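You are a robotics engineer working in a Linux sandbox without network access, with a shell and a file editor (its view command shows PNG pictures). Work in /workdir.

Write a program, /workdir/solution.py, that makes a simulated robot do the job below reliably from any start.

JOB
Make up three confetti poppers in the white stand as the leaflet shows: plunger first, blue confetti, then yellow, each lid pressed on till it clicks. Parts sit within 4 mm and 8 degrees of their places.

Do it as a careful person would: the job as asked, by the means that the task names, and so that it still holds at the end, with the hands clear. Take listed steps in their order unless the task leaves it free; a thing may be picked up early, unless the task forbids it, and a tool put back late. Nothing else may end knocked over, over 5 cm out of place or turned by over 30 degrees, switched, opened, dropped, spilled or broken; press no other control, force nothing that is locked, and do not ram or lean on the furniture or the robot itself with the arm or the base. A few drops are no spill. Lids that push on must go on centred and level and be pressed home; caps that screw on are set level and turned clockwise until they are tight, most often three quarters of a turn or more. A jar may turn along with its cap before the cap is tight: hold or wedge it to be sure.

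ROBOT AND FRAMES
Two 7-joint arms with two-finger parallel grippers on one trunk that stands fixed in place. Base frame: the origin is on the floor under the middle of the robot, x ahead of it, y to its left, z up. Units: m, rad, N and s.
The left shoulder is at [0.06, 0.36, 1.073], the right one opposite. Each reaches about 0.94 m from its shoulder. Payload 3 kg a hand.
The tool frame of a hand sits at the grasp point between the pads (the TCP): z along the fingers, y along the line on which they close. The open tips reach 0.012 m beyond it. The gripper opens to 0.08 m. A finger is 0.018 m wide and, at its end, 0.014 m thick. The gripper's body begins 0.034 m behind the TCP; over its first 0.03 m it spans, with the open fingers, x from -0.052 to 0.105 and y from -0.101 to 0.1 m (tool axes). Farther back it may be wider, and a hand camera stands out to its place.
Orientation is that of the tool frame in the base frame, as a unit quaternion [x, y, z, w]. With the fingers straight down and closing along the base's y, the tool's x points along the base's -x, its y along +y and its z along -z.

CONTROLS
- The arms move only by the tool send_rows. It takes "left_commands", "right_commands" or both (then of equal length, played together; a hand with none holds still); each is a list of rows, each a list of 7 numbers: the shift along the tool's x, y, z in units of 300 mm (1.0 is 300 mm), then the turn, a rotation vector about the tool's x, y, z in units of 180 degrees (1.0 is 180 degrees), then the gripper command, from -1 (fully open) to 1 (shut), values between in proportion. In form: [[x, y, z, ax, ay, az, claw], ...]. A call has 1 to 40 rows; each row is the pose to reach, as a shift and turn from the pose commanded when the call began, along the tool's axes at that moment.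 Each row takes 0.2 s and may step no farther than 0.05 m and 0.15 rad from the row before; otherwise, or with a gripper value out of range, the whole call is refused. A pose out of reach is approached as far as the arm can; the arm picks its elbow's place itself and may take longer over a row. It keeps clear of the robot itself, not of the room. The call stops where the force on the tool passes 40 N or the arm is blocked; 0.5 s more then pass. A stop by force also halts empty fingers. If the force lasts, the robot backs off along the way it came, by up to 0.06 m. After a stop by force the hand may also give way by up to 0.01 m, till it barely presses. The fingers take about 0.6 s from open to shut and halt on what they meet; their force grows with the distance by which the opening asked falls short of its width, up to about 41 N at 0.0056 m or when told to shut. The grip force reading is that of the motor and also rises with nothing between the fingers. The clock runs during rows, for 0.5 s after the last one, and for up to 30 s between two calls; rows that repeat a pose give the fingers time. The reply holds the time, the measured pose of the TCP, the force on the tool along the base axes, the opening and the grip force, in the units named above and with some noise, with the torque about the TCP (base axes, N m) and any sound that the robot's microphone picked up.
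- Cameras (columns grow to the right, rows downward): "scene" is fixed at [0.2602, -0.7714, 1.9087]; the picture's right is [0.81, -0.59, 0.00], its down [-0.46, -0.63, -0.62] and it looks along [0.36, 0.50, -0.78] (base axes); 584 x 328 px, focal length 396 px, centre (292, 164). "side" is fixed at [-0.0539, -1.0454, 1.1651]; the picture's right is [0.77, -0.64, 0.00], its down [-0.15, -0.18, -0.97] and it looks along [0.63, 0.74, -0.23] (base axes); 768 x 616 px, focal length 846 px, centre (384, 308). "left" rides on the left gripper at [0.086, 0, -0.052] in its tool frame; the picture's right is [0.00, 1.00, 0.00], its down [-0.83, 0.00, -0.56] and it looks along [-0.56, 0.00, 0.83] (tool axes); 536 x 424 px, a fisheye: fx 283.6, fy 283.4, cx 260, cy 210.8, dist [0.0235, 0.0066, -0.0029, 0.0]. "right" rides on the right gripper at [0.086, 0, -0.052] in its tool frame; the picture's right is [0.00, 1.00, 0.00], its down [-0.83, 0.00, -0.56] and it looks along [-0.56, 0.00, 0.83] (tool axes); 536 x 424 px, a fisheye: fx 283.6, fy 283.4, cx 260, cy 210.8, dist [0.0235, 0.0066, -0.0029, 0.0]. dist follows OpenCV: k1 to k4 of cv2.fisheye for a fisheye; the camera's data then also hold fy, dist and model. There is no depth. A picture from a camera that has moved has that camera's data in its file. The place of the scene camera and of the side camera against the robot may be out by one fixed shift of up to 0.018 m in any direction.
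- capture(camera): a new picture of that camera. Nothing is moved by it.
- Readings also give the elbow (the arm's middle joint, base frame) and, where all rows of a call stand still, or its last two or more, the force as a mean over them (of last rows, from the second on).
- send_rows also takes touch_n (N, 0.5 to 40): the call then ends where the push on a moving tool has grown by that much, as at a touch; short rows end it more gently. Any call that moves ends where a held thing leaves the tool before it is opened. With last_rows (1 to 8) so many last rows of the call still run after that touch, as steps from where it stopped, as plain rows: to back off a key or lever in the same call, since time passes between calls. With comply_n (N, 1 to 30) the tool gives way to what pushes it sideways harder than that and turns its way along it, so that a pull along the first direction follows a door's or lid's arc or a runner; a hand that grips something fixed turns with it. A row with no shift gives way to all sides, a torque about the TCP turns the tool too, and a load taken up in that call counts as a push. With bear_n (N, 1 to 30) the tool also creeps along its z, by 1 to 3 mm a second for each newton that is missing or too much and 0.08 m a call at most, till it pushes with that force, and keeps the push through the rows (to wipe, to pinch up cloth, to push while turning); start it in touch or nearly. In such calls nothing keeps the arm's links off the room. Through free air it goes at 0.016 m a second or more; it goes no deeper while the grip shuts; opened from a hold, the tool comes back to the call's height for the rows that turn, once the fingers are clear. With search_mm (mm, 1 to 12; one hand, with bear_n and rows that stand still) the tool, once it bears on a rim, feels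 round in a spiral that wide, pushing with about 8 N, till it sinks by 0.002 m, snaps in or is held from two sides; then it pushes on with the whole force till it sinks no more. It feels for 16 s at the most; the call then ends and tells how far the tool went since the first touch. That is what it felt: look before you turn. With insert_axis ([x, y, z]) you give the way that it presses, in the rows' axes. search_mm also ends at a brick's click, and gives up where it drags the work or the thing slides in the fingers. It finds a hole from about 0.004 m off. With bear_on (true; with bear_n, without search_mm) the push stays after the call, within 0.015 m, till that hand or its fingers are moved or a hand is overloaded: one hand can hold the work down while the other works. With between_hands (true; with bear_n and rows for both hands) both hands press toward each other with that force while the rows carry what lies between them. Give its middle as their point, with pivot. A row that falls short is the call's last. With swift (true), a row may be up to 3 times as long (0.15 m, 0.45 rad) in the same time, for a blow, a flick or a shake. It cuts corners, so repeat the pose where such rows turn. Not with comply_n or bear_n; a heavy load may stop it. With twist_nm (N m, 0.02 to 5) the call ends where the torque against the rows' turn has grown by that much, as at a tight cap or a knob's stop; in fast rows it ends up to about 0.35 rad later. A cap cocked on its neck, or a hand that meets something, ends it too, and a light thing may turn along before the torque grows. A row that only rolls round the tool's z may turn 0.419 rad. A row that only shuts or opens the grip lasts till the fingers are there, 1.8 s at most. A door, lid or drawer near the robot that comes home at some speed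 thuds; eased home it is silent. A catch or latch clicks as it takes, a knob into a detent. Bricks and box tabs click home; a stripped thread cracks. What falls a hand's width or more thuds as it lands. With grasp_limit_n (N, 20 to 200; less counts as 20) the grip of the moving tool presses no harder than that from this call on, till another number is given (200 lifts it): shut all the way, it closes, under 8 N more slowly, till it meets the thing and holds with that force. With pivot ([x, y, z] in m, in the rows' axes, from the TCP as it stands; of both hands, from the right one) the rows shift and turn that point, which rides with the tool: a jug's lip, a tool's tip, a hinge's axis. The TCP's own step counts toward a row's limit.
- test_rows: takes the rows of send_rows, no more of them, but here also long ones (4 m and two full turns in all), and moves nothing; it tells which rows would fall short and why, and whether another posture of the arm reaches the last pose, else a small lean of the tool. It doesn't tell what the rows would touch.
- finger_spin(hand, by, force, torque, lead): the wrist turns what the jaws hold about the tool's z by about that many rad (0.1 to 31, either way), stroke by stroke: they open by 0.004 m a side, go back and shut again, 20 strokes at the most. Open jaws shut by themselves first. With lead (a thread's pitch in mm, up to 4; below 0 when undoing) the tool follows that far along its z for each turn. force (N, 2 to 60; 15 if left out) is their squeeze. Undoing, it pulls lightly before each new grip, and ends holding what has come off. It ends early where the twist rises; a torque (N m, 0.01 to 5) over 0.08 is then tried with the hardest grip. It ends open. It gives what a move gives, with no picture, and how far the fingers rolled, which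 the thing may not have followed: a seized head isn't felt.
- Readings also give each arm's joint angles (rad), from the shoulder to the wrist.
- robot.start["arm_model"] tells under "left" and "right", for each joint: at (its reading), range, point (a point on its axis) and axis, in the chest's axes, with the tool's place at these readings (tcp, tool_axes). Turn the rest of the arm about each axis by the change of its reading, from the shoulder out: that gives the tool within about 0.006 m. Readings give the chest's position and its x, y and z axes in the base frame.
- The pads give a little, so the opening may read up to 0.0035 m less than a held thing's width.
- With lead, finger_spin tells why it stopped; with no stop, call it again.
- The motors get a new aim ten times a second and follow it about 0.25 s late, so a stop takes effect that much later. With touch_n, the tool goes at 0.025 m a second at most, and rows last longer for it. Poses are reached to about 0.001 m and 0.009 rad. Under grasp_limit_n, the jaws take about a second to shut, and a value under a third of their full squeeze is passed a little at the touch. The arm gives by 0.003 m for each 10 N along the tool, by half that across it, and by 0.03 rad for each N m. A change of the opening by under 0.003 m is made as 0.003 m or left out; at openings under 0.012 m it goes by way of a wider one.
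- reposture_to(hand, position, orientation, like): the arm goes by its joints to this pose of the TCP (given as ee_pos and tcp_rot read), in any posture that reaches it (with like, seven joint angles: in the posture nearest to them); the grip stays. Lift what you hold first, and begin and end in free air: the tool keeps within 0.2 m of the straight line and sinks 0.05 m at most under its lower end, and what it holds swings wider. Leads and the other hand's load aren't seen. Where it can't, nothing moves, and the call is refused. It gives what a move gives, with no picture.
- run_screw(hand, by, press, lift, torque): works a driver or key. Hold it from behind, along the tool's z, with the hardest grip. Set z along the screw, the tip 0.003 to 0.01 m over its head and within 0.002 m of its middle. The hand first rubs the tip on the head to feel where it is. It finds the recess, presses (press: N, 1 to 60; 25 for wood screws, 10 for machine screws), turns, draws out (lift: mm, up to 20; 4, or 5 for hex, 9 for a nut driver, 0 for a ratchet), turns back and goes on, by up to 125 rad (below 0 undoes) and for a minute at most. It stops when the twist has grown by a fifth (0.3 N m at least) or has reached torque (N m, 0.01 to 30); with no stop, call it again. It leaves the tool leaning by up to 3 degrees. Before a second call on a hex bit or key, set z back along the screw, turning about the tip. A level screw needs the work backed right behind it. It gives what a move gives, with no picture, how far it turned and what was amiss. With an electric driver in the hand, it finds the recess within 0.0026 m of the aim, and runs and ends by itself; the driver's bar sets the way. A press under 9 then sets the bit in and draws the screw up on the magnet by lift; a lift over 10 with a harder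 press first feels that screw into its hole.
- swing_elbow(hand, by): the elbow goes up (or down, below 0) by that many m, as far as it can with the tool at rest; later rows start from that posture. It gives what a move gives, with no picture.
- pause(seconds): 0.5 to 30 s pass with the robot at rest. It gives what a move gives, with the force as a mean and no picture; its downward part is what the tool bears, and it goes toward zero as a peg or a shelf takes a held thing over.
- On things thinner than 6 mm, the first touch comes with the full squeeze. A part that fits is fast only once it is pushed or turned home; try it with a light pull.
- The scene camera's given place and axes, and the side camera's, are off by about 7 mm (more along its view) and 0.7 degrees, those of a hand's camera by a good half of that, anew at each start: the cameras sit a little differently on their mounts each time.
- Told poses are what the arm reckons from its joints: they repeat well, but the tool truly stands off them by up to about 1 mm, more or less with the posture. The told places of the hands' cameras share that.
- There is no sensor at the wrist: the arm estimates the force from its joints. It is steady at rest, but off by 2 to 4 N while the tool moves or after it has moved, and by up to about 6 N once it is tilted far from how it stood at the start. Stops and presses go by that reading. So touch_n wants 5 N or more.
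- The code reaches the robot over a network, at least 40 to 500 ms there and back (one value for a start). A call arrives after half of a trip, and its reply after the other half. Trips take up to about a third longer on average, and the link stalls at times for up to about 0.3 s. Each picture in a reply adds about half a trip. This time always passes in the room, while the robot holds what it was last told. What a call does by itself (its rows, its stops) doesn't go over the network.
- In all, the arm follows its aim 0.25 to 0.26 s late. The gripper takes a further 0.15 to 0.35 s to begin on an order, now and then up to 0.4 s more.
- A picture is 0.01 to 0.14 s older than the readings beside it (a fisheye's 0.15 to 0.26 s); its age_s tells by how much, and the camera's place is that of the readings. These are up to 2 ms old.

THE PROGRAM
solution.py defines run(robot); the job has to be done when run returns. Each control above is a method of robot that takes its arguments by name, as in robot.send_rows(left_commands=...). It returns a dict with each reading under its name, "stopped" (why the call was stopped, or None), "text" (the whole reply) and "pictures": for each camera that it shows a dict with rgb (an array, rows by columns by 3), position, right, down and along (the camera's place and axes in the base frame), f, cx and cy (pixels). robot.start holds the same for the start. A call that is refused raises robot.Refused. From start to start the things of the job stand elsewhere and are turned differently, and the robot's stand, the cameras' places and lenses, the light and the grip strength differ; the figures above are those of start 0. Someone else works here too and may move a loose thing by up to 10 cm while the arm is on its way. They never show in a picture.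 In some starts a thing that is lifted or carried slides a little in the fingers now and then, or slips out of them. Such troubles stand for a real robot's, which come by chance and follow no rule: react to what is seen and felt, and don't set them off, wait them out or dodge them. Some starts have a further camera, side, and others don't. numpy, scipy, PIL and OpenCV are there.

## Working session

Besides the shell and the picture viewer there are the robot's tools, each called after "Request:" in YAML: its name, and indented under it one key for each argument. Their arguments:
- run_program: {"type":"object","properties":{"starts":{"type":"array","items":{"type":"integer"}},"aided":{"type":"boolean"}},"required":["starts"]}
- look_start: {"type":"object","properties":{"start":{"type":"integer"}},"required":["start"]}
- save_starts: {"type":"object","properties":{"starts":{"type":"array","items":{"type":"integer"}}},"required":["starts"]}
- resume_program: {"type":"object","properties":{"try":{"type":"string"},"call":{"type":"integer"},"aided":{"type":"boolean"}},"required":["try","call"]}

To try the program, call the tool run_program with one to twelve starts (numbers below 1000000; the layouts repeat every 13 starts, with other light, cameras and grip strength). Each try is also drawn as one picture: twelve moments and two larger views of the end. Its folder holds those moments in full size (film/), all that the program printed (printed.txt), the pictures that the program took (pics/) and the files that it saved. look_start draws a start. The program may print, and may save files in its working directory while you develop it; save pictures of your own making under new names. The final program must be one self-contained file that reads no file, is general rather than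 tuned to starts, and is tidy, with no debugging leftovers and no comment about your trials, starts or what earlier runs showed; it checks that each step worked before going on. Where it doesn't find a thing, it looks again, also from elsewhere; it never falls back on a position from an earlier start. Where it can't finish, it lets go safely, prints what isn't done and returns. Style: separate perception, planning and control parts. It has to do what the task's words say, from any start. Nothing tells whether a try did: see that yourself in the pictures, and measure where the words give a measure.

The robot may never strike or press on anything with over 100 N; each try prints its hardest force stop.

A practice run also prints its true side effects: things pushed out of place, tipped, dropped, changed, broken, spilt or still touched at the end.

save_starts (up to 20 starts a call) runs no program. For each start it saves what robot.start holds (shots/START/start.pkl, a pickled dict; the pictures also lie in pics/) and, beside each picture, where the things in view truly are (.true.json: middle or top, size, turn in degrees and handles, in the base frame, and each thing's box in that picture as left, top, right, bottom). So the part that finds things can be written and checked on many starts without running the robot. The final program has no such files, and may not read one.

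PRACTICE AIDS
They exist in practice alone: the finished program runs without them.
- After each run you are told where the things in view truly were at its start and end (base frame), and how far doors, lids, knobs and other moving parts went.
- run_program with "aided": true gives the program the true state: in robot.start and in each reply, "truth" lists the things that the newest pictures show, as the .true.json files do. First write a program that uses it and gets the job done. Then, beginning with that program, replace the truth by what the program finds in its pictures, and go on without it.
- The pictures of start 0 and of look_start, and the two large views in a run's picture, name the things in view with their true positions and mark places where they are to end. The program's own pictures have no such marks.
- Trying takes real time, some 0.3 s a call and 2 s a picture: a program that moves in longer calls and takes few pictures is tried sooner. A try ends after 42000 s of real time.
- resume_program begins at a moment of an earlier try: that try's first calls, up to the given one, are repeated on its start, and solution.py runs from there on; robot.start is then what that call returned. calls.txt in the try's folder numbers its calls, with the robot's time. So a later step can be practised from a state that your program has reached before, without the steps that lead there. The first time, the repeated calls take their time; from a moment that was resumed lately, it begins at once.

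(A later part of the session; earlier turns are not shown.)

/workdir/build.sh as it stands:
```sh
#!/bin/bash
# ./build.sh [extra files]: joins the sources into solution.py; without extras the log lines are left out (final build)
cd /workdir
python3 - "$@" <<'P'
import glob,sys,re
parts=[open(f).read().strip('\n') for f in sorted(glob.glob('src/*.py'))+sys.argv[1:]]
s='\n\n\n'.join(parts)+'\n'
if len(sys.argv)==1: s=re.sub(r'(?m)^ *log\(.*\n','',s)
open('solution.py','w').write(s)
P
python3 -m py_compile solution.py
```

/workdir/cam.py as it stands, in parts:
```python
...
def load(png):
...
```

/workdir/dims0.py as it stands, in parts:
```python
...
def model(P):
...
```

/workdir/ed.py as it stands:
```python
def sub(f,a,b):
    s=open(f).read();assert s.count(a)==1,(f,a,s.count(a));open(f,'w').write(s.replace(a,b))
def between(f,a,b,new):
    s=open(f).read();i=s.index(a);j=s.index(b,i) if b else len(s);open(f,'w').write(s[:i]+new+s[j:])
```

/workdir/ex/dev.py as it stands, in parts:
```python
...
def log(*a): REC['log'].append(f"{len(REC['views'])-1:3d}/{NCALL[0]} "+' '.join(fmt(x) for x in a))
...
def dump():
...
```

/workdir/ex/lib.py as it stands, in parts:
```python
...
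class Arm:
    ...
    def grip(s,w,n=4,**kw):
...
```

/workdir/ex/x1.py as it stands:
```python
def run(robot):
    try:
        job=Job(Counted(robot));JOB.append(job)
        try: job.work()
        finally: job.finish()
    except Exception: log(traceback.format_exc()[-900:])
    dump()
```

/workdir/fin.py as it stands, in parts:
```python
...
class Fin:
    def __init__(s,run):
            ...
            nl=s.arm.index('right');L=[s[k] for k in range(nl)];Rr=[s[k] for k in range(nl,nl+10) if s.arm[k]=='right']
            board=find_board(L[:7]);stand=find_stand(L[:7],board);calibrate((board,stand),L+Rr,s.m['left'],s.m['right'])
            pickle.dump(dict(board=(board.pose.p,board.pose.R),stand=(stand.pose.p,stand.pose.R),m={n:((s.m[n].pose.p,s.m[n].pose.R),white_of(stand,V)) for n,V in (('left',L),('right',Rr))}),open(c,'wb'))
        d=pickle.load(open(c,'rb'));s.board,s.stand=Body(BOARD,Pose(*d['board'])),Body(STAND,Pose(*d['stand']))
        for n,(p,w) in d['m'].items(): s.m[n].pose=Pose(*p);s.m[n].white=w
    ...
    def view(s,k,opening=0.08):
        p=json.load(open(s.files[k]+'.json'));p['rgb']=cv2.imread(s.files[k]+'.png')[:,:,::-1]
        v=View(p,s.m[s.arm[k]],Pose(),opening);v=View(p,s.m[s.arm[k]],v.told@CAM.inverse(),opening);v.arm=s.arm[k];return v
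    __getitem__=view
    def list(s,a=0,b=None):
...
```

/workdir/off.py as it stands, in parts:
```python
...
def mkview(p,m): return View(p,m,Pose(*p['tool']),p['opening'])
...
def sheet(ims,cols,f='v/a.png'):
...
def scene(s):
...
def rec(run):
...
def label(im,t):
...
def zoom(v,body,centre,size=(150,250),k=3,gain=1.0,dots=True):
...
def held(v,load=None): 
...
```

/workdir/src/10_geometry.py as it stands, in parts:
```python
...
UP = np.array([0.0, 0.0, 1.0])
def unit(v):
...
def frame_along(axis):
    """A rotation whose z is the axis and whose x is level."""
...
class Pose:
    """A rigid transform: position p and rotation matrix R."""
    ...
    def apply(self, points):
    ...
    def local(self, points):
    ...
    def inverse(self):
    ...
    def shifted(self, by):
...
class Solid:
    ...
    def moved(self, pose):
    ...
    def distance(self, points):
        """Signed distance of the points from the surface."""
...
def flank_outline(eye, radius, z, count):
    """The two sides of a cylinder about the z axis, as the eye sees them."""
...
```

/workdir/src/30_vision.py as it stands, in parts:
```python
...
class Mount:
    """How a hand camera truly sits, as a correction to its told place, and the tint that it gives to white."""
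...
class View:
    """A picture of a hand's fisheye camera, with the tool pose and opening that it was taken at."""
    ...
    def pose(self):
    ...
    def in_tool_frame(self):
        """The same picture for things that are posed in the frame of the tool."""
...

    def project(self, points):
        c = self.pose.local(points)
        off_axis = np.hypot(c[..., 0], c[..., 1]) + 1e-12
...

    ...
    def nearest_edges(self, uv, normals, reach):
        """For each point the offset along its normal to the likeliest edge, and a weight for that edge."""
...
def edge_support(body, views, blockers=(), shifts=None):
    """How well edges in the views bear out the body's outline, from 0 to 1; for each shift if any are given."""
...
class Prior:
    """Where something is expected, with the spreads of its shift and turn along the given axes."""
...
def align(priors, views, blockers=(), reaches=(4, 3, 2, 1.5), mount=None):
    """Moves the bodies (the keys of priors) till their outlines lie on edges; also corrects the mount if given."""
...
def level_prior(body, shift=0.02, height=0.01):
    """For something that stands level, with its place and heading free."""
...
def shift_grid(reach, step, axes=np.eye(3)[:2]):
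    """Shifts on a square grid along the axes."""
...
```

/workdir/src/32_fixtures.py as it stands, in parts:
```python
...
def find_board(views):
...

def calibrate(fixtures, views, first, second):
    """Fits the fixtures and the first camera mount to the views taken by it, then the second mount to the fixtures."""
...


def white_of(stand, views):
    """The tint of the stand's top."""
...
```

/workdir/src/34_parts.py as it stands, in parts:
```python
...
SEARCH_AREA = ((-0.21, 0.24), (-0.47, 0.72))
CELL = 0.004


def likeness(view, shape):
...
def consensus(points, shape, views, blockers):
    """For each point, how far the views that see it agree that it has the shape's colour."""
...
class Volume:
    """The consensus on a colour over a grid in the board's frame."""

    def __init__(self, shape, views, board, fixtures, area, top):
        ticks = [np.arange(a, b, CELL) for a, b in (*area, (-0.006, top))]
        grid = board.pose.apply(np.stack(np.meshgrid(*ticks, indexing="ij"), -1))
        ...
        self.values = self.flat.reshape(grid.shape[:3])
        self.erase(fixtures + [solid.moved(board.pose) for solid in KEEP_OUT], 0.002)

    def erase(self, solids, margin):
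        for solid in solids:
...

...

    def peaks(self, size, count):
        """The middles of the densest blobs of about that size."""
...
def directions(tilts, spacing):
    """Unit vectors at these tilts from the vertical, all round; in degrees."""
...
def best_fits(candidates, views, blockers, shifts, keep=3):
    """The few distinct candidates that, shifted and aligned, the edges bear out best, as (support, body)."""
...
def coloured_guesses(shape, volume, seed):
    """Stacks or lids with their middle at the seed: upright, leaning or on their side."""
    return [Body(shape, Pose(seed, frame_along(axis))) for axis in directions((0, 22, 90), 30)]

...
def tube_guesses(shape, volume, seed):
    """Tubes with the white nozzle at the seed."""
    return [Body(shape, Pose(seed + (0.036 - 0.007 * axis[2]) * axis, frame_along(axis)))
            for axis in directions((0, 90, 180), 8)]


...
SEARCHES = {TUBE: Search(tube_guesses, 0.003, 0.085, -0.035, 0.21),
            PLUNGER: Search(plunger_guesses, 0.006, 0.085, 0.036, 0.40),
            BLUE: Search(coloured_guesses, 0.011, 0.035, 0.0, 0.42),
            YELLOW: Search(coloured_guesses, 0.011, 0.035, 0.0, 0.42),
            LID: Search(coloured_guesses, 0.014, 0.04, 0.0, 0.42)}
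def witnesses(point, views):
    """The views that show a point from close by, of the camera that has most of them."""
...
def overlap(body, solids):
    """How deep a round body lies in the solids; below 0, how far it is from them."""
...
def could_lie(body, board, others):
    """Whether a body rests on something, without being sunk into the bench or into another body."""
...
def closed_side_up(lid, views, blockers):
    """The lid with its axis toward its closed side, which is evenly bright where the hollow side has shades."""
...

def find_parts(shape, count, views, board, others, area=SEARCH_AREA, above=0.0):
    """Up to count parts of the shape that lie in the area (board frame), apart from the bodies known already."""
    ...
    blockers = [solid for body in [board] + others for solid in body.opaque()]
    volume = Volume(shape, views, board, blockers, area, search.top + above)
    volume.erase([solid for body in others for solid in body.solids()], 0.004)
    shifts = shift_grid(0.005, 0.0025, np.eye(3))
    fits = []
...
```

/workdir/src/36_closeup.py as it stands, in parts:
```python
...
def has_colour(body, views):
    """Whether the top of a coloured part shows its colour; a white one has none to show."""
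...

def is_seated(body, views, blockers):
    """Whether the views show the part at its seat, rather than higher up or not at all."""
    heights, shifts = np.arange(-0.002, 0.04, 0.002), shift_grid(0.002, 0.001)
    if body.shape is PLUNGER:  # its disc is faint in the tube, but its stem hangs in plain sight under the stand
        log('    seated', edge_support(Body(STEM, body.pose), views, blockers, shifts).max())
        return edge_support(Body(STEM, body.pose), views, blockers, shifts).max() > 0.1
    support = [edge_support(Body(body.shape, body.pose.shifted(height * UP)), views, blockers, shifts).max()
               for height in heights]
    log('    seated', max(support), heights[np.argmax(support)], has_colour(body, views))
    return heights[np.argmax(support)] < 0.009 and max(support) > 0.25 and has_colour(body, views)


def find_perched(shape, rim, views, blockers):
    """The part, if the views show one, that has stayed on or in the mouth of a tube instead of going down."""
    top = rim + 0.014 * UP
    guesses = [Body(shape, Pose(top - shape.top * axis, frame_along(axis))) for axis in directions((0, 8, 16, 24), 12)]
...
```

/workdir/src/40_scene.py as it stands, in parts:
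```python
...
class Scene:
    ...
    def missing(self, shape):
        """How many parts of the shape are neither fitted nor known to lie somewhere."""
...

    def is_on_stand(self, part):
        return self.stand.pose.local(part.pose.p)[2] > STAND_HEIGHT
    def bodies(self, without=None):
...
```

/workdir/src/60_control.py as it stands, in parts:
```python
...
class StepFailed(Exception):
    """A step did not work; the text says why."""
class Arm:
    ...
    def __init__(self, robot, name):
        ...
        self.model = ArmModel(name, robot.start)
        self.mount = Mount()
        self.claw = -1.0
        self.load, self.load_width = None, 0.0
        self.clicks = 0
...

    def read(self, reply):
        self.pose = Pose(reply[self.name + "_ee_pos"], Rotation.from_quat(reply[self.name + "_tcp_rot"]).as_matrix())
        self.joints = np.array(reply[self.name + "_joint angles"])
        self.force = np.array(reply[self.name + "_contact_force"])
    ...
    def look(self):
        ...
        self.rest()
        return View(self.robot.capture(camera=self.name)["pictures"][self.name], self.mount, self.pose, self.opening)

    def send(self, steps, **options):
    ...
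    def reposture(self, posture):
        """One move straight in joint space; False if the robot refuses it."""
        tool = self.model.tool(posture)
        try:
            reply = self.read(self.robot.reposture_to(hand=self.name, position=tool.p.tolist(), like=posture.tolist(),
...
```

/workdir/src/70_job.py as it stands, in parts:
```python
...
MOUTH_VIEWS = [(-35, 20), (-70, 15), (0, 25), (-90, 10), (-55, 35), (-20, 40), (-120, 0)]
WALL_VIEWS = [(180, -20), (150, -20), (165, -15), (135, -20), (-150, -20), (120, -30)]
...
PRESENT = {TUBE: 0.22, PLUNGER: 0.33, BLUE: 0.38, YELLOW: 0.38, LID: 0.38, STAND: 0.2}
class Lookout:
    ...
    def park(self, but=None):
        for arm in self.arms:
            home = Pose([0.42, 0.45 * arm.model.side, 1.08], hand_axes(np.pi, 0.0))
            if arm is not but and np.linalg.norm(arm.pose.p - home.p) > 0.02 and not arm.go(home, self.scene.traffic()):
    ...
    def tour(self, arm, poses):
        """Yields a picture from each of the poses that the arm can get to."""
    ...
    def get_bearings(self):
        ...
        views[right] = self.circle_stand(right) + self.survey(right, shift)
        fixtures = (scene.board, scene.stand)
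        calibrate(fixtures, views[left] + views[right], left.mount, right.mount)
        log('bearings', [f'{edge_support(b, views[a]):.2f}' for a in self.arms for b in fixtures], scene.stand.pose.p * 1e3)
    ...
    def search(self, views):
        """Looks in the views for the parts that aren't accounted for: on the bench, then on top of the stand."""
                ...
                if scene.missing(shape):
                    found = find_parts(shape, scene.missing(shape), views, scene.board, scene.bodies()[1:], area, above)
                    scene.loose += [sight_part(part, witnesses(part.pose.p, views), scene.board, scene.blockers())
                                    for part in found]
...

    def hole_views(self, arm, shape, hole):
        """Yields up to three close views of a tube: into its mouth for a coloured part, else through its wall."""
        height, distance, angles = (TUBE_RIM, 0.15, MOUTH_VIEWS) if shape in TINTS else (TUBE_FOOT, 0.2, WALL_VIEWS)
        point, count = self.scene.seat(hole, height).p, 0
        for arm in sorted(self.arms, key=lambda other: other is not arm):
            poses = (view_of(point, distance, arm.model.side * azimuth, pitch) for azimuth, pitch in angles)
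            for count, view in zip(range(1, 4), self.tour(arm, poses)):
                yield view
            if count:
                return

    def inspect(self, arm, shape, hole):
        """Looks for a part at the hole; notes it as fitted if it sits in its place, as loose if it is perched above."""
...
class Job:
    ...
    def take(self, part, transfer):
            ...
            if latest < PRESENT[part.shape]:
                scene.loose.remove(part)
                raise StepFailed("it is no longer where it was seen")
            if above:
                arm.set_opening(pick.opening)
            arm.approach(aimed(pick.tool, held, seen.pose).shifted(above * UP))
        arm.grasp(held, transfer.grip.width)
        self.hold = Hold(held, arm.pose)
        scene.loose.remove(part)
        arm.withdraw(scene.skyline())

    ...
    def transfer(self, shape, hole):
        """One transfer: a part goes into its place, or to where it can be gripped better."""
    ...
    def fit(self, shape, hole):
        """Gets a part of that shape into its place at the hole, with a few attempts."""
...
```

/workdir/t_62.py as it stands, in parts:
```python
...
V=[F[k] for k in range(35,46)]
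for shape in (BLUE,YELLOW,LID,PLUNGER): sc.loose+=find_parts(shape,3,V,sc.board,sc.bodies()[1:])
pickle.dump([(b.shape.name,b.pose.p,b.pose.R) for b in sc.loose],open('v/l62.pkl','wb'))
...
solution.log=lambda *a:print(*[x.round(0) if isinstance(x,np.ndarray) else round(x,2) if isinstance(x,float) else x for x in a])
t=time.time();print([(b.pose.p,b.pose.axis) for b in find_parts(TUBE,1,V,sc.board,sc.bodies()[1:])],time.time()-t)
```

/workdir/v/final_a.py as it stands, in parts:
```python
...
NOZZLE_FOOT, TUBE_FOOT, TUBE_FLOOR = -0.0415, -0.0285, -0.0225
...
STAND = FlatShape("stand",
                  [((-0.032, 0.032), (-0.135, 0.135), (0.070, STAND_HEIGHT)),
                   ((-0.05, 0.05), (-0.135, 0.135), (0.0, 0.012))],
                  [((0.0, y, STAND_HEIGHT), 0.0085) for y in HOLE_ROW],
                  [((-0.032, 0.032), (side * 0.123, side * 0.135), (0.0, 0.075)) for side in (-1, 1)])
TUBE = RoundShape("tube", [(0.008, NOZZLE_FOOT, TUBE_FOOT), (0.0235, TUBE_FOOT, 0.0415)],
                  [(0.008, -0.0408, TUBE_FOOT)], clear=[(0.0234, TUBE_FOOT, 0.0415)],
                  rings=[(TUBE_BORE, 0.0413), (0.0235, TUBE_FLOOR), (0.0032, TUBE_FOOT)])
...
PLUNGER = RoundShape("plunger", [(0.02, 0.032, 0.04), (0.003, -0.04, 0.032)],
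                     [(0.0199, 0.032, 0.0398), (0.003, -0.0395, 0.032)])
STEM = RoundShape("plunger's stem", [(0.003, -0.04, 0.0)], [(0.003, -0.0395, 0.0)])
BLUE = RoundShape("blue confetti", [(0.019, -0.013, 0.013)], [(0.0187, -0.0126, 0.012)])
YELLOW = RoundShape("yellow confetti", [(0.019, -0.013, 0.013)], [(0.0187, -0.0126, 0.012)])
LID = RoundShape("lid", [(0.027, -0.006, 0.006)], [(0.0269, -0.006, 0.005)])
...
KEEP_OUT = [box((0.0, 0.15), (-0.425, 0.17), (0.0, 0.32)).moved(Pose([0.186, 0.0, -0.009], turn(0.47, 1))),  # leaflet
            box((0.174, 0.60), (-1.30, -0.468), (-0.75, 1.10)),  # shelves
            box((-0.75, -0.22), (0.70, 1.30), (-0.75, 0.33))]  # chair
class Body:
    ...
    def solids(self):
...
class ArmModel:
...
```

```bash
cd /workdir && export OMP_NUM_THREADS=1 && python3 - <<'P'
from ed import *
# --- the two arms' frames
sub('src/30_vision.py','''    def project(self, points):
        c = self.pose.local''','''    def shift(self, by):
        """Corrects the place from which it was taken."""
        self.told, self.tool = self.told.shifted(by), self.tool.shifted(by)
        self.hand = [solid.moved(Pose(by)) for solid in self.hand]

    def project(self, points):
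        c = self.pose.local''')
between('src/32_fixtures.py','def calibrate(','def white_of','''def calibrate(board, stand, first, second):
    """Fits the fixtures and both camera mounts to the views of the first arm and those of the second.

    Returns the shift that makes the places told by the second arm agree with those of the first.
    """
    align({body: level_prior(body) for body in (board, stand)}, first, (), (8, 8, 6, 5, 4, 3, 2, 2, 1.5), first[0].mount)
    copies = [Body(body.shape, body.pose) for body in (board, stand)]
    for spread, reaches in ((2e-5, (14, 12, 10, 8, 6, 5, 4, 3)), (1e-3, (4, 3, 3, 2, 2, 1.5, 1.5))):
        align({body: Prior(body.pose, spread, 2 * spread) for body in copies}, second, (), reaches, second[0].mount)
    return (board.pose.p - copies[0].pose.p + 2 * (stand.pose.p - copies[1].pose.p)) / 3


''')
sub('src/60_control.py','''        self.mount = Mount()
''','''        self.mount = Mount()
        self.offset = np.zeros(3)
''')
sub('src/60_control.py','''    def read(self, reply):
        self.pose = Pose(reply[self.name + "_ee_pos"], Rotation.from_quat(reply[self.name + "_tcp_rot"]).as_matrix())
''','''    def correct(self, by):
        """From now on, the places that the arm tells are shifted by this much."""
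        self.offset, self.model.shoulder, self.pose = self.offset + by, self.model.shoulder + by, self.pose.shifted(by)

    def read(self, reply):
        axes = Rotation.from_quat(reply[self.name + "_tcp_rot"]).as_matrix()
        self.pose = Pose(reply[self.name + "_ee_pos"] + self.offset, axes)
''')
sub('src/60_control.py','''        return View(self.robot.capture(camera=self.name)["pictures"][self.name], self.mount, self.pose, self.opening)
''','''        picture = self.robot.capture(camera=self.name)["pictures"][self.name]
        return View({**picture, "position": picture["position"] + self.offset}, self.mount, self.pose, self.opening)
''')
sub('src/60_control.py','''        tool = self.model.tool(posture)
        try:''','''        tool = self.model.tool(posture).shifted(-self.offset)
        try:''')
between('src/70_job.py','        fixtures = (scene.board, scene.stand)\n','        for arm in self.arms:\n            arm.mount.white','''        offset = calibrate(scene.board, scene.stand, views[left], views[right]) if views[right] else np.zeros(3)
        for view in views[right]:
            view.shift(offset)
        supports = [edge_support(body, views[arm]) for body in (scene.board, scene.stand) for arm in self.arms]
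        log('bearings', *supports, scene.stand.pose.p * 1e3, offset * 1e3)
        if min(supports) < 1.5 * PRESENT[STAND]:
            left.mount.pose, right.mount.pose = Pose(), Pose()
            scene.board = find_board(views[left] + views[right])
            raise StepFailed("the stand or the board can't be made out")
        right.correct(offset)
''')
# --- leaning parts
sub('src/34_parts.py','directions((0, 22, 90), 30)','directions((0, 22, 45, 68, 90), 30)')
sub('src/34_parts.py','''    """Tubes with the white nozzle at the seed."""
    return [Body(shape, Pose(seed + (0.036 - 0.007 * axis[2]) * axis, frame_along(axis)))
            for axis in directions((0, 90, 180), 8)]
''','''    """Tubes with the white nozzle at the seed: standing, lying, or leaning where something could prop them up."""
    level, leaning = ([Body(shape, Pose(seed + (0.036 - 0.007 * axis[2]) * axis, frame_along(axis))) for axis in axes]
                      for axes in (directions((0, 90, 180), 8), directions(LEANING_TILTS, 11)))
    props = [solid for solid in volume.props if solid.distance(seed) < 0.1]
    return level + [body for body in leaning if props and abs(overlap(body, props)) < 0.008]
''')
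sub('src/34_parts.py','CELL = 0.004\n','CELL = 0.004\nLEANING_TILTS = (*range(13, 80, 11), *range(101, 170, 11))\n')
sub('src/34_parts.py','''    """The consensus on a colour over a grid in the board's frame."""

    def __init__(self, shape, views, board, fixtures, area, top):
''','''    """The consensus on a colour over a grid in the board's frame, and the known solids that stand on the board."""

    def __init__(self, shape, views, board, others, area, top):
        fixtures = [solid for body in [board] + others for solid in body.opaque()]
        self.props = board.solids()[1:] + [solid for body in others for solid in body.solids()]
''')
sub('src/34_parts.py','''        self.erase(fixtures + [solid.moved(board.pose) for solid in KEEP_OUT], 0.002)
''','''        self.erase(fixtures + [solid.moved(board.pose) for solid in KEEP_OUT], 0.002)
        self.erase([solid for body in others for solid in body.solids()], 0.004)
''')
sub('src/34_parts.py','''    volume = Volume(shape, views, board, blockers, area, search.top + above)
    volume.erase([solid for body in others for solid in body.solids()], 0.004)
''','''    volume = Volume(shape, views, board, others, area, search.top + above)
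''')
sub('fin.py',"calibrate((board,stand),L+Rr,s.m['left'],s.m['right'])","o=calibrate(board,stand,L,Rr);[v.shift(o) for v in Rr]")
sub('fin.py',"dict(board=","dict(o=o,board=")
sub('fin.py',"d=pickle.load(open(c,'rb'));","d=pickle.load(open(c,'rb'));s.o=d['o'];")
sub('fin.py',"v.arm=s.arm[k];return v","v.arm=s.arm[k];v.shift(getattr(s,'o',np.zeros(3))*(v.arm=='right'));return v")
P
rm runs/*/cal.pkl; ./build.sh ex/dev.py ex/x1.py && python3 t_62.py
```

```text
[('blue confetti', array([ 0.765, -0.266,  0.762])), ('blue confetti', array([ 0.598, -0.402,  0.761])), ('blue confetti', array([ 0.85 , -0.181,  0.761])), ('yellow confetti', array([ 0.84 , -0.372,  0.763])), ('yellow confetti', array([ 0.765, -0.181,  0.762])), ('yellow confetti', array([ 0.85 , -0.266,  0.763])), ('lid', array([ 0.675, -0.266,  0.755])), ('lid', array([ 0.675, -0.181,  0.755])), ('lid', array([ 0.694, -0.391,  0.755])), ('plunger', array([0.626, 0.377, 0.761])), ('plunger', array([0.739, 0.278, 0.76 ])), ('plunger', array([0.612, 0.238, 0.759]))]
    cand tube 0.22 True False [ 638. -321.  748.]
    cand tube 0.16 True False [ 638. -321.  752.]
    cand tube 0.16 True False [ 639. -318.  755.]
    cand tube 0.24 True True [ 609. -379.  769.]
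    cand tube 0.55 True True [743. 387. 784.]
[(array([0.7426, 0.3869, 0.7839]), array([-0.7077,  0.0996,  0.6994]))] 8.251403331756592
```

```bash
cd /workdir && export OMP_NUM_THREADS=1 && python3 - <<'P'
from ed import *
between('src/34_parts.py','def find_parts(',None,'''def find_parts(shape, views, scene, area, above):
    """The missing parts of the shape that lie in the area (board frame); places of failed grips count for less."""
    search, count, blockers = SEARCHES[shape], scene.missing(shape), scene.blockers()
    board, *others = scene.bodies()
    volume = Volume(shape, views, board, others, area, search.top + above)
    shifts = shift_grid(0.005, 0.0025, np.eye(3))
    fits = []
    for seed in volume.peaks(search.size, 14 + 4 * count):
        sure = [body for support, body in fits if support > max(search.least + 0.12, 0.4)]
        if len(sure) >= count or any(solid.distance(seed) < 0.006 for body in sure for solid in body.solids()):
            continue
        near = witnesses(seed, views)
        candidates = [body for body in search.guesses(shape, volume, seed) if body.lowest() > board.pose.p[2] - 0.025]
        for support, body in best_fits(candidates, near, blockers, shifts) if len(near) >= 2 else ():
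            coloured = consensus(body.at(search.mark)[None], shape, near, blockers)[0] > 0.3
            log('    cand', shape.name, support, coloured, could_lie(body, board, others), body.pose.p * 1e3)
            if support > search.least + (0.0 if coloured else 0.24) and could_lie(body, board, others):
                support -= 0.08 * min(scene.setbacks_at(body), 2)
                fits.append((support, closed_side_up(body, near, blockers) if shape is LID else body))
                break
        fits.sort(key=lambda fit: -fit[0])
        fits = [(support, body) for k, (support, body) in enumerate(fits)
                if all(overlap(body, better.solids()) < 0.005 for _, better in fits[:k])]
    return [body for _, body in fits[:count]]
''')
sub('src/40_scene.py','''    def is_on_stand(''','''    def setbacks_at(self, body):
        return sum(any(solid.distance(tool.p) < 0.008 for solid in body.solids()) for tool in self.setbacks)

    def is_on_stand(''')
sub('src/70_job.py','''                    found = find_parts(shape, scene.missing(shape), views, scene.board, scene.bodies()[1:], area, above)
''','''                    found = find_parts(shape, views, scene, area, above)
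''')
sub('src/70_job.py','''        arm.grasp(held, transfer.grip.width)
        self.hold = Hold(held, arm.pose)
        scene.loose.remove(part)
''','''        scene.loose.remove(part)
        arm.grasp(held, transfer.grip.width)
        self.hold = Hold(held, arm.pose)
''')
s=open('t_62.py').read().replace("find_parts(shape,3,V,sc.board,sc.bodies()[1:])","find_parts(shape,V,sc,SEARCH_AREA,0)").replace("find_parts(TUBE,1,V,sc.board,sc.bodies()[1:])","find_parts(TUBE,V,sc,SEARCH_AREA,0)");open('t_62.py','w').write(s)
P
./build.sh ex/dev.py ex/x1.py; cat runs/01[2-5]*/log.txt | grep -E "==|seated" | awk '/==/{s=$3;next} NF==5{k=s" h"$4" "$5; n[k]++; if(!(k in lo)||$3<lo[k])lo[k]=$3} END{for(k in n)print k,n[k],"min",lo[k]}' | sort; grep -h perched runs/01[2-5]*/log.txt; cat seatset.py | head -30
```

```text
blue h0.0000 True 48 min 0.63
blue h0.0020 True 24 min 0.60
blue h0.0040 True 14 min 0.62
blue h0.0060 True 2 min 0.69
lid h0.0000 True 85 min 0.62
lid h0.0020 True 3 min 0.66
plunger h-0.0020 True 5 min 0.23
plunger h0.0000 True 15 min 0.12
plunger h0.0020 True 13 min 0.11
plunger h0.0040 True 2 min 0.11
plunger h0.0660 True 2 min 0.18
plunger h0.0680 True 2 min 0.35
plunger h0.0720 True 4 min 0.30
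tube h-0.0020 True 1 min 0.31
tube h0.0000 True 105 min 0.11
tube h0.0020 True 8 min 0.12
tube h0.0040 True 2 min 0.12
yellow h0.0000 True 68 min 0.58
yellow h0.0020 True 15 min 0.66
yellow h0.0040 True 3 min 0.59
yellow h0.0060 True 2 min 0.69
 47/264     perched 0.48 [13.4 -2.4 11.2] 9.47
 61/324     perched 0.53 [13.2 -1.6 11.6] 9.36
 65/363     perched 0.50 [10.4 1.6 11.0] 6.62
 79/420     perched 0.50 [12.5 2.8 10.2] 9.79
 65/346     perched 0.46 [-11.9 -1.7 10.8] 8.40
 60/322     perched 0.39 [-8.6 5.4 11.5] 3.16
 74/381     perched 0.52 [-6.5 3.2 11.1] 4.80
from off import *
import os
def seat_views(runs):
    "(run,k,shape,hole,R) for every seat check that follows a transfer"
    for d in runs:
        run=os.path.basename(d);R=rec(run);cur=None
        for l in R.log:
            w=l.split()
            if '==' in w: cur=(w[2],int([x for x in w[3:5] if x.isdigit()][0]))
            if 'FAILED' in w: cur=None
            if 'seated' in w and cur: yield run,int(l.split('/')[0]),cur[0],cur[1],R
```

```bash
cd /workdir && export OMP_NUM_THREADS=1 && python3 - <<'P'
from ed import *
between('src/70_job.py','    def hole_views(','    def inspect(','''    def hole_views(self, arm, shape, hole):
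        """Yields close views of a tube, three by each arm: into its mouth for a coloured part, else of its side."""
        height, distance, angles = (TUBE_RIM, 0.15, MOUTH_VIEWS) if shape in TINTS else (TUBE_FOOT, 0.2, WALL_VIEWS)
        point = self.scene.seat(hole, height).p
        for arm in sorted(self.arms, key=lambda other: other is not arm):
            poses = (view_of(point, distance, arm.model.side * azimuth, pitch) for azimuth, pitch in angles)
            yield from itertools.islice(self.tour(arm, poses), 3)

''')
between('src/36_closeup.py','def is_seated(','def find_perched(','''def is_seated(body, views, blockers):
    """Whether the views show the part at its seat, rather than higher up or not at all."""
    heights, shifts = np.arange(-0.002, 0.04, 0.002), shift_grid(0.002, 0.001)
    if body.shape is PLUNGER:  # its disc is faint in the tube, but its stem hangs in plain sight under the stand
        log('    seated', edge_support(Body(STEM, body.pose), views, blockers, shifts).max())
        return edge_support(Body(STEM, body.pose), views, blockers, shifts).max() > 0.1
    if body.shape in (BLUE, YELLOW):  # a stack has play in its tube
        shifts = shift_grid(0.0035, 0.0007)
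    support = [edge_support(Body(body.shape, body.pose.shifted(height * UP)), views, blockers, shifts).max()
               for height in heights]
    log('    seated', max(support), heights[np.argmax(support)], has_colour(body, views), max(support[:6]) - max(support[6:]))
    return heights[np.argmax(support)] < 0.009 and max(support) > 0.25 and has_colour(body, views)


''')
P
./build.sh ex/dev.py ex/x1.py; python3 - <<'P'
from fin import *
solution.log=print
F=Fin('016_start59');sc=Scene(F.board,F.stand);print(F.o)
sc.poppers=[[TUBE,PLUNGER,BLUE] for _ in range(3)];sc.poppers[2].append(YELLOW)
b=Body(YELLOW,sc.seat(2,SEATS[YELLOW]))
for ks in ([83],[84],[83,84],[96],[83,84,96]): print(ks,is_seated(b,[F[k] for k in ks],sc.blockers()))
F=Fin('016_start54');print(F.o);F.list(20,95)
P
```

```text
[-0.0019  0.0018  0.001 ]
    seated 0.6034212162804204 0.002 True 0.02699856373736187
[83] True
    seated 0.6195379272036631 0.0 True 0.03388032116075412
[84] True
    seated 0.7450989392806571 0.0 True 0.03934293381898779
[83, 84] True
    seated 0.6614032061575001 0.0 True 0.10058769324563144
[96] True
    seated 0.7897040276307442 0.002 True 0.10032356667479814
[83, 84, 96] True
[-0.001  -0.0025  0.0017]
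20/105r(709,-101,946) 21/115l(627,468,928) 22/119l(627,468,843) 23/139l(798,-63,931) 24/142l(799,-65,916) 25/145l(799,-64,907) 26/158l(736,-65,930) 27/162l(623,224,926) 28/167l(623,224,851) 29/180l(799,21,930) 30/183l(799,20,914) 31/186l(800,20,905) 32/199l(736,21,930) 33/204l(787,394,926) 34/208l(787,393,852) 35/222l(799,107,930) 36/226l(799,105,914) 37/229l(800,105,905) 38/241l(736,105,930) 39/246l(610,362,884) 40/251l(613,364,804) 41/268l(797,-63,998) 42/271l(797,-63,1008) 43/274l(792,-59,938) 44/278l(792,-59,930) 45/283l(794,-59,929) 46/288l(794,-59,929) 47/294l(793,-59,929) 48/299l(792,-59,929) 49/304l(793,-59,929) 50/310l(793,-59,929) 51/315l(793,-59,929) 52/320l(793,-58,929) 53/325l(792,-59,929) 54/331l(793,-59,929) 55/336l(792,-58,928) 56/341l(792,-58,929) 57/358l(610,361,884) 58/370l(650,196,998) 59/374l(635,-7,1008) 60/377l(636,370,988) 61/381l(680,449,981) 62/386l(735,405,966) 63/389l(735,212,966) 64/392l(696,-8,972) 65/399r(635,-329,996) 66/403r(660,-387,988) 67/408r(704,-383,965) 68/411r(676,-170,970) 69/419l(608,360,884) 70/424l(609,360,804) 71/440l(798,-66,998) 72/443l(797,-65,936) 73/446l(797,-65,947) 74/450l(788,-65,935) 75/460l(736,-65,930) 76/464l(745,-33,930) 77/468l(747,-51,935) 78/472l(660,336,958) 79/477l(645,133,968) 80/480l(647,510,948) 81/484l(691,589,941) 82/488l(745,545,926) 83/491l(745,349,927) 84/494l(706,131,931) 85/502r(645,-188,956) 86/506r(670,-247,949) 87/510r(714,-243,924) 88/513r(686,-28,930) 89/522l(735,-65,930) 90/526l(744,-34,930) 91/530l(746,-51,936) 92/536r(790,-65,1010) 93/541r(791,-63,949) 94/549r(799,-65,1014) 
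```

```bash
cd /workdir && export OMP_NUM_THREADS=1 && python3 - <<'P'
from fin import *
F=Fin('016_start54');sc=Scene(F.board,F.stand)
T=Body(TUBE,sc.seat(0))
ims=[]
for k in (40,41,42,43,44,56,71,72,73,74):
    v=F[k];c=v.tool.apply([0.01,0,0.03]) 
    ims.append(label(zoom(v,[T],c,(170,260),1.5,dots=False),k))
sheet(ims,5)
P
```

```text
(no output)
```

View /workdir/v/a.png

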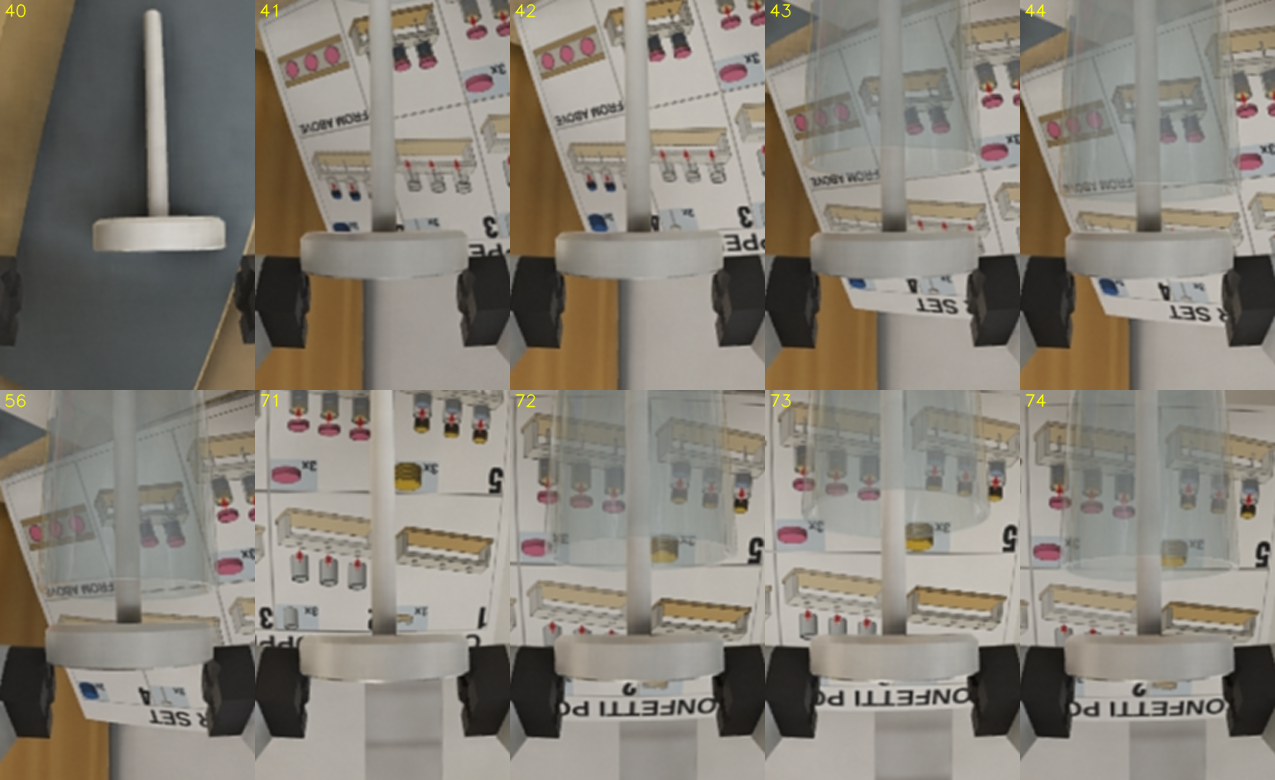

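```bash
cd /workdir && export OMP_NUM_THREADS=1 && cat t_hold.py; python3 - <<'P'
from fin import *
solution.log=lambda *a:print(*[x.round(1) if isinstance(x,np.ndarray) else round(x,2) if isinstance(x,float) else x for x in a])
F=Fin('016_start54');sc=Scene(F.board,F.stand)
ims=[]
for pick,ks,extra in ((40,[41],[42,43,44,45]),(70,[71],[72,73,74])):
    v=F.view(ks[0],0.04);goal=sc.seat(0,RELEASES[PLUNGER])
    pitch=np.degrees(np.arctan2(v.tool.R[2,0],-v.tool.R[2,2]));print('pitch',pitch)
    g=side_grip(round(pitch/10)*10,PLUNGER_NECK,0.02,0);h=Hold(Body(PLUNGER,g.hold.inverse()),F[pick].tool)
    for k in ks+extra:
        V=F.view(k,0.04);print(k);l,s,slid=h.fit([V])
        if k in (41,71,72,43): ims.append(label(zoom(V.in_tool_frame(),[h.load,l],np.array([0.02,0,0.035]),(150,330),2.1),k))
    print('pairs');h.fit([F.view(k,0.04) for k in ([41,42] if pick==40 else [72,73])])
sheet(ims,4)
P
```

```text
from off import *
import solution
def fmt(x):
    if isinstance(x,np.ndarray): return '['+' '.join(f'{v:.1f}' for v in x.ravel())+']'
    return f'{x:.0f}' if isinstance(x,float) else str(x)
L=[]
solution.fmt=fmt;solution.log=lambda *a:L.append(' '.join(fmt(x) for x in a))
out=[]
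for run in sys.argv[1:]:
    R=rec(run);last=-9;n=0
    for k,p in enumerate(R.raw):
        if not p['load']: continue
        v=R[k]
        if k!=last+1:
            n=0;held=v.load;vs=[R[k-2],R[k-1]];sc=vs[1].scene
            t=vs[1].tool.shifted(-0.03*UP);part=min(sc.loose,key=lambda b:np.linalg.norm(b.pose.p-(t@held.pose).p))
            old=refit(part,vs,sc.blockers(part))[0];g=aimed(t,held,old.pose);new=sight_part(part,vs,sc.board,sc.blockers(part))
            P=g.inverse()@new.pose;ax=unit(P.axis*[1,0,1]);P=Pose(P.p*[1,0,1],least_turn(held.pose.axis,ax)@held.pose.R)
            h=Hold(Body(held.shape,P),g)
        last=k;n+=1
        if n>3: continue
        b,s,sl=h.fit([v])
        tr=min(p['truth'],key=lambda t:np.linalg.norm(t['centre']-(v.tool@P).p)+(p['load'][0][:3] not in t['name']))
        e=(v.tool@b.pose).p-tr['centre'];e0=(v.tool@P).p-tr['centre']
        ss=[float(x) for x in re.findall(r' (-?\d\.\d\d)\[',L[-1])] if (re:=__import__('re')) else 0
        out.append((run,k,held.shape.name[:3],ss,e,sl))
        if sl or ss[1]-ss[0]>0.05 or ss[2]-ss[0]>0.15 or np.linalg.norm(e)>3e-3: print(run[-2:],k,held.shape.name[:3],'SLID'*int(sl),L[-1].strip(),'err',fmt(e*1e3),fmt(e0*1e3))
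for nm in ('tub','plu','blu','yel','lid'):
    o=[x for x in out if x[2]==nm]
    if o: print(nm,len(o),'rms',np.sqrt(np.mean([x[4]**2 for x in o],0))*1e3,'support min/med',min(x[3][0] for x in o),np.median([x[3][0] for x in o]))
pitch -40.07432934306713
41
    fit 0.06[-0.1 -0.3] 0.50[-1.1 3.7] 0.53[-5.9 7.8] 0.3
42
    fit 0.08[-0.2 -0.5] 0.55[-5.0 7.1] 0.56[-3.6 5.8] 0.31
43
    fit 0.08[-0.5 0.0] 0.48[-1.2 3.8] 0.53[-8.0 9.6] 0.34
44
    fit 0.06[0.4 0.1] 0.58[-4.5 6.6] 0.59[-5.2 7.2] 0.35
45
    fit 0.07[0.2 -0.6] 0.54[-0.9 3.6] 0.57[-3.0 5.4] 0.37
pairs
    fit 0.07[-0.2 -0.4] 0.59[-4.7 6.8] 0.58[-5.6 7.6] 0.35
pitch -40.16044652202246
71
    fit 0.54[0.1 1.2] 0.54[-0.1 1.4] 0.54[0.1 1.2] -0.13
72
    fit 0.51[0.1 0.3] 0.42[-0.4 1.8] 0.58[-6.2 3.6] -0.69
73
    fit 0.52[0.2 -0.0] 0.43[-0.1 1.6] 0.60[-4.3 2.0] -0.82
74
    fit 0.47[-0.0 1.4] 0.46[-0.2 1.7] 0.47[-0.0 1.4] -0.01
pairs
    fit 0.56[-0.2 0.3] 0.46[-0.2 1.6] 0.64[-6.0 3.4] -0.97
```

View /workdir/v/a.png

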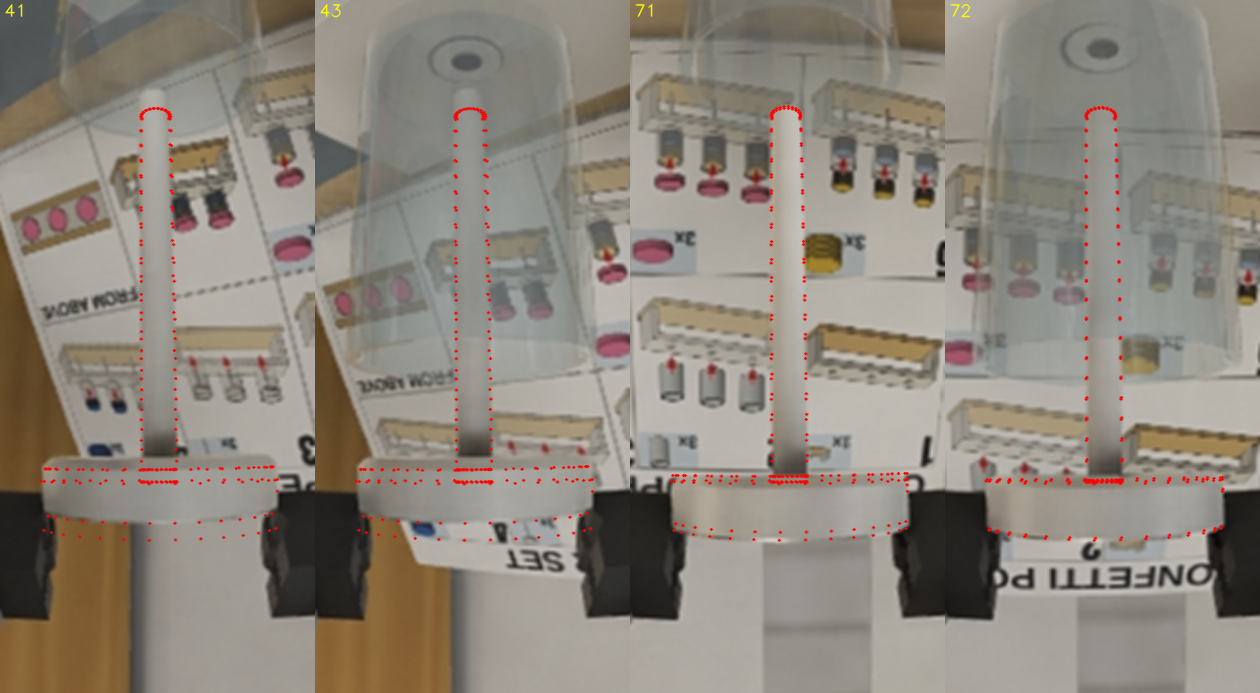

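```bash
cd /workdir && export OMP_NUM_THREADS=1 && cat > t_held.py <<'P'
"collects the plunger-in-hand views of the recorded runs"
from off import *
import os
out=[]
for d in sorted(glob.glob('runs/01[2-5]*')):
    if not os.path.exists(d+'/rec.pkl'): continue
    run=os.path.basename(d);R=rec(run);last=-9
    for k,p in enumerate(R.raw):
        if not p['load'] or p['load'][0]!='plunger': continue
        if k!=last+1: g=dict(run=run,k=k,load=p['load'][1],grasp=R.raw[k-1]['tool'],mount=(R.mounts[p['arm']].pose.p,R.mounts[p['arm']].pose.R),views=[],log=[]);out.append(g)
        last=k
        if len(g['views'])<4: g['views'].append({x:p[x] for x in ('jpg','position','right','down','along','f','fy','cx','cy','dist','tool','opening')})
        g['log']+=[l for l in R.log if int(l.split('/')[0])==k and any(w in l for w in ('SLID','peck','FAILED','set down'))]
pickle.dump(out,open('data/held.pkl','wb'))
print(len(out))
for g in out:
    n=sum('peck' in l for l in g['log']);s=[l for l in g['log'] if 'SLID' in l or 'FAILED' in l]
    if n>2 or s: print(g['run'],g['k'],n,[' '.join(x.split()[1:])[:60] for x in s][:3])
P
python3 t_held.py
```

```text
149
012_start23 47 7 []
013_start29 109 0 ['FAILED something is in the way of the left hand']
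014_start38 44 3 []
014_start41 54 1 ['load SLID 0.53 [-6.4 0.0 9.2] [-0.0 -0.2 0.0]']
015_start49 74 1 ['load SLID 0.60 [3.2 0.5 0.6] [0.1 -0.1 -0.1]']
015_start49 84 0 ['FAILED the stand is no longer where it was seen']
015_start50 41 4 []
```

```bash
cd /workdir && export OMP_NUM_THREADS=1 && cat > t_depth.py <<'P'
from fin import *
G=pickle.load(open('data/held.pkl','rb'))
def views(g):
    m=Mount();m.pose=Pose(*g['mount']);return [mkview({**p,'rgb':cv2.imdecode(p['jpg'],1)},m) for p in g['views']]
def width(load,v,r=0.02):
    "apparent half width of the disc minus the modelled one, as depth in mm"
    o=flank_outline(load.pose.local(v.pose.p),r,(0.0325,0.0395),10);P=load.pose.apply(o[:,0]);uv=v.project(P)
    n=unit(uv[:10].mean(0)-uv[10:].mean(0));N=np.array([n]*10+[-n]*10)
    off,w=v.nearest_edges(uv,N,5);a,b=np.median(off[:10]),np.median(off[10:])
    W=np.linalg.norm(uv[:10].mean(0)-uv[10:].mean(0));D=np.linalg.norm(load.at(0.036)-v.pose.p)
    return -(a+b)/W*D*1e3
if __name__=='__main__':
    res=[]
    for g in G:
        l=Body(PLUNGER,Pose(*g['load']));V=[v.in_tool_frame() for v in views(g)]
        res.append([width(l,v) for v in V]+[np.nan]*(4-len(V)))
        if np.nanmax(np.abs(res[-1]))>2.5: print(g['run'],g['k'],np.round(res[-1],1),f'{np.degrees(np.arctan2(l.pose.R[0,2],-l.pose.R[2,2])):.0f}',V[0].opening)
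    res=np.array(res);print(np.nanpercentile(res,[2,10,25,50,75,90,98]))
    F=Fin('016_start54');l=Body(PLUNGER,side_grip(-40,PLUNGER_NECK,0.02,0).hold.inverse())
    print([round(width(l,F.view(k,0.04).in_tool_frame()),1) for k in (71,72,73,74)])
    l.pose=l.pose.shifted([-.001,0,.0037]);print([round(width(l,F.view(k,0.04).in_tool_frame()),1) for k in (41,42,43,44,45)])
P
python3 t_depth.py
```

```text
012_start23 77 [2.4 3.6 3.5 nan] -40 0.0389
012_start24 41 [2.6 2.6 2.7 nan] -40 0.0384
012_start26 64 [-1.4 -1.4  2.5  nan] -40 0.0387
012_start32 62 [3.5 nan nan nan] 180 0.0084
012_start33 52 [3.5 nan nan nan] 180 0.0084
014_start37 41 [3.9 3.8 3.7 nan] -40 0.0384
014_start38 44 [-2.9 -2.5 -2.9 -2.9] -40 0.0387
014_start41 54 [3.  2.7 2.5 2.8] -40 0.0384
014_start46 52 [3.9 nan nan nan] 180 0.0082
015_start49 81 [2.6 nan nan nan] 180 0.0084
015_start50 41 [3.1 3.4 3.  3.1] -40 0.0385
015_start50 68 [-2.7  nan  nan  nan] -60 0.005
015_start51 41 [3.5 nan nan nan] 180 0.0085
015_start55 75 [2.9 nan nan nan] 180 0.0084
015_start57 41 [2.9 nan nan nan] 180 0.0086
015_start57 50 [-2.8  nan  nan  nan] 77 0.0051
[-2.0057 -1.22   -0.5647 -0.0849  0.5694  1.8427  3.4629]
[np.float64(0.4), np.float64(0.4), np.float64(0.5), np.float64(0.4)]
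[np.float64(-2.1), np.float64(-2.1), np.float64(-2.1), np.float64(-2.1), np.float64(-2.0)]
```

```bash
cd /workdir && export OMP_NUM_THREADS=1 && python3 - <<'P'
from t_depth import *
ims=[]
for g in G:
    if (g['run'][-2:],g['k']) in (('23',77),('24',41),('37',41),('38',44),('50',41),('23',47)):
        l=Body(PLUNGER,Pose(*g['load']));v=views(g)[0].in_tool_frame()
        print(g['run'],g['k'],round(width(l,v),1),[' '.join(x.split()[2:4]) for x in g['log'] if 'peck' in x])
        ims.append(label(zoom(v,[l],l.at(0.036),(140,60),4.5),g['run'][-2:]+' %d'%g['k']))
sheet(ims,2)
P
```

```text
012_start23 47 2.3 ['(0, 0)', '(-1, 0)', '(1, 0)', '(0, -1)', '(0, 1)', '(-1, -1)', '(-1, 1)']
012_start23 77 2.4 ['(0, 0)']
012_start24 41 2.6 ['(0, 0)']
014_start37 41 3.9 ['(0, 0)']
014_start38 44 -2.9 ['(0, 0)', '(-1, 0)', '(1, 0)']
015_start50 41 3.1 ['(0, 0)', '(-1, 0)', '(1, 0)', '(0, -1)']
```

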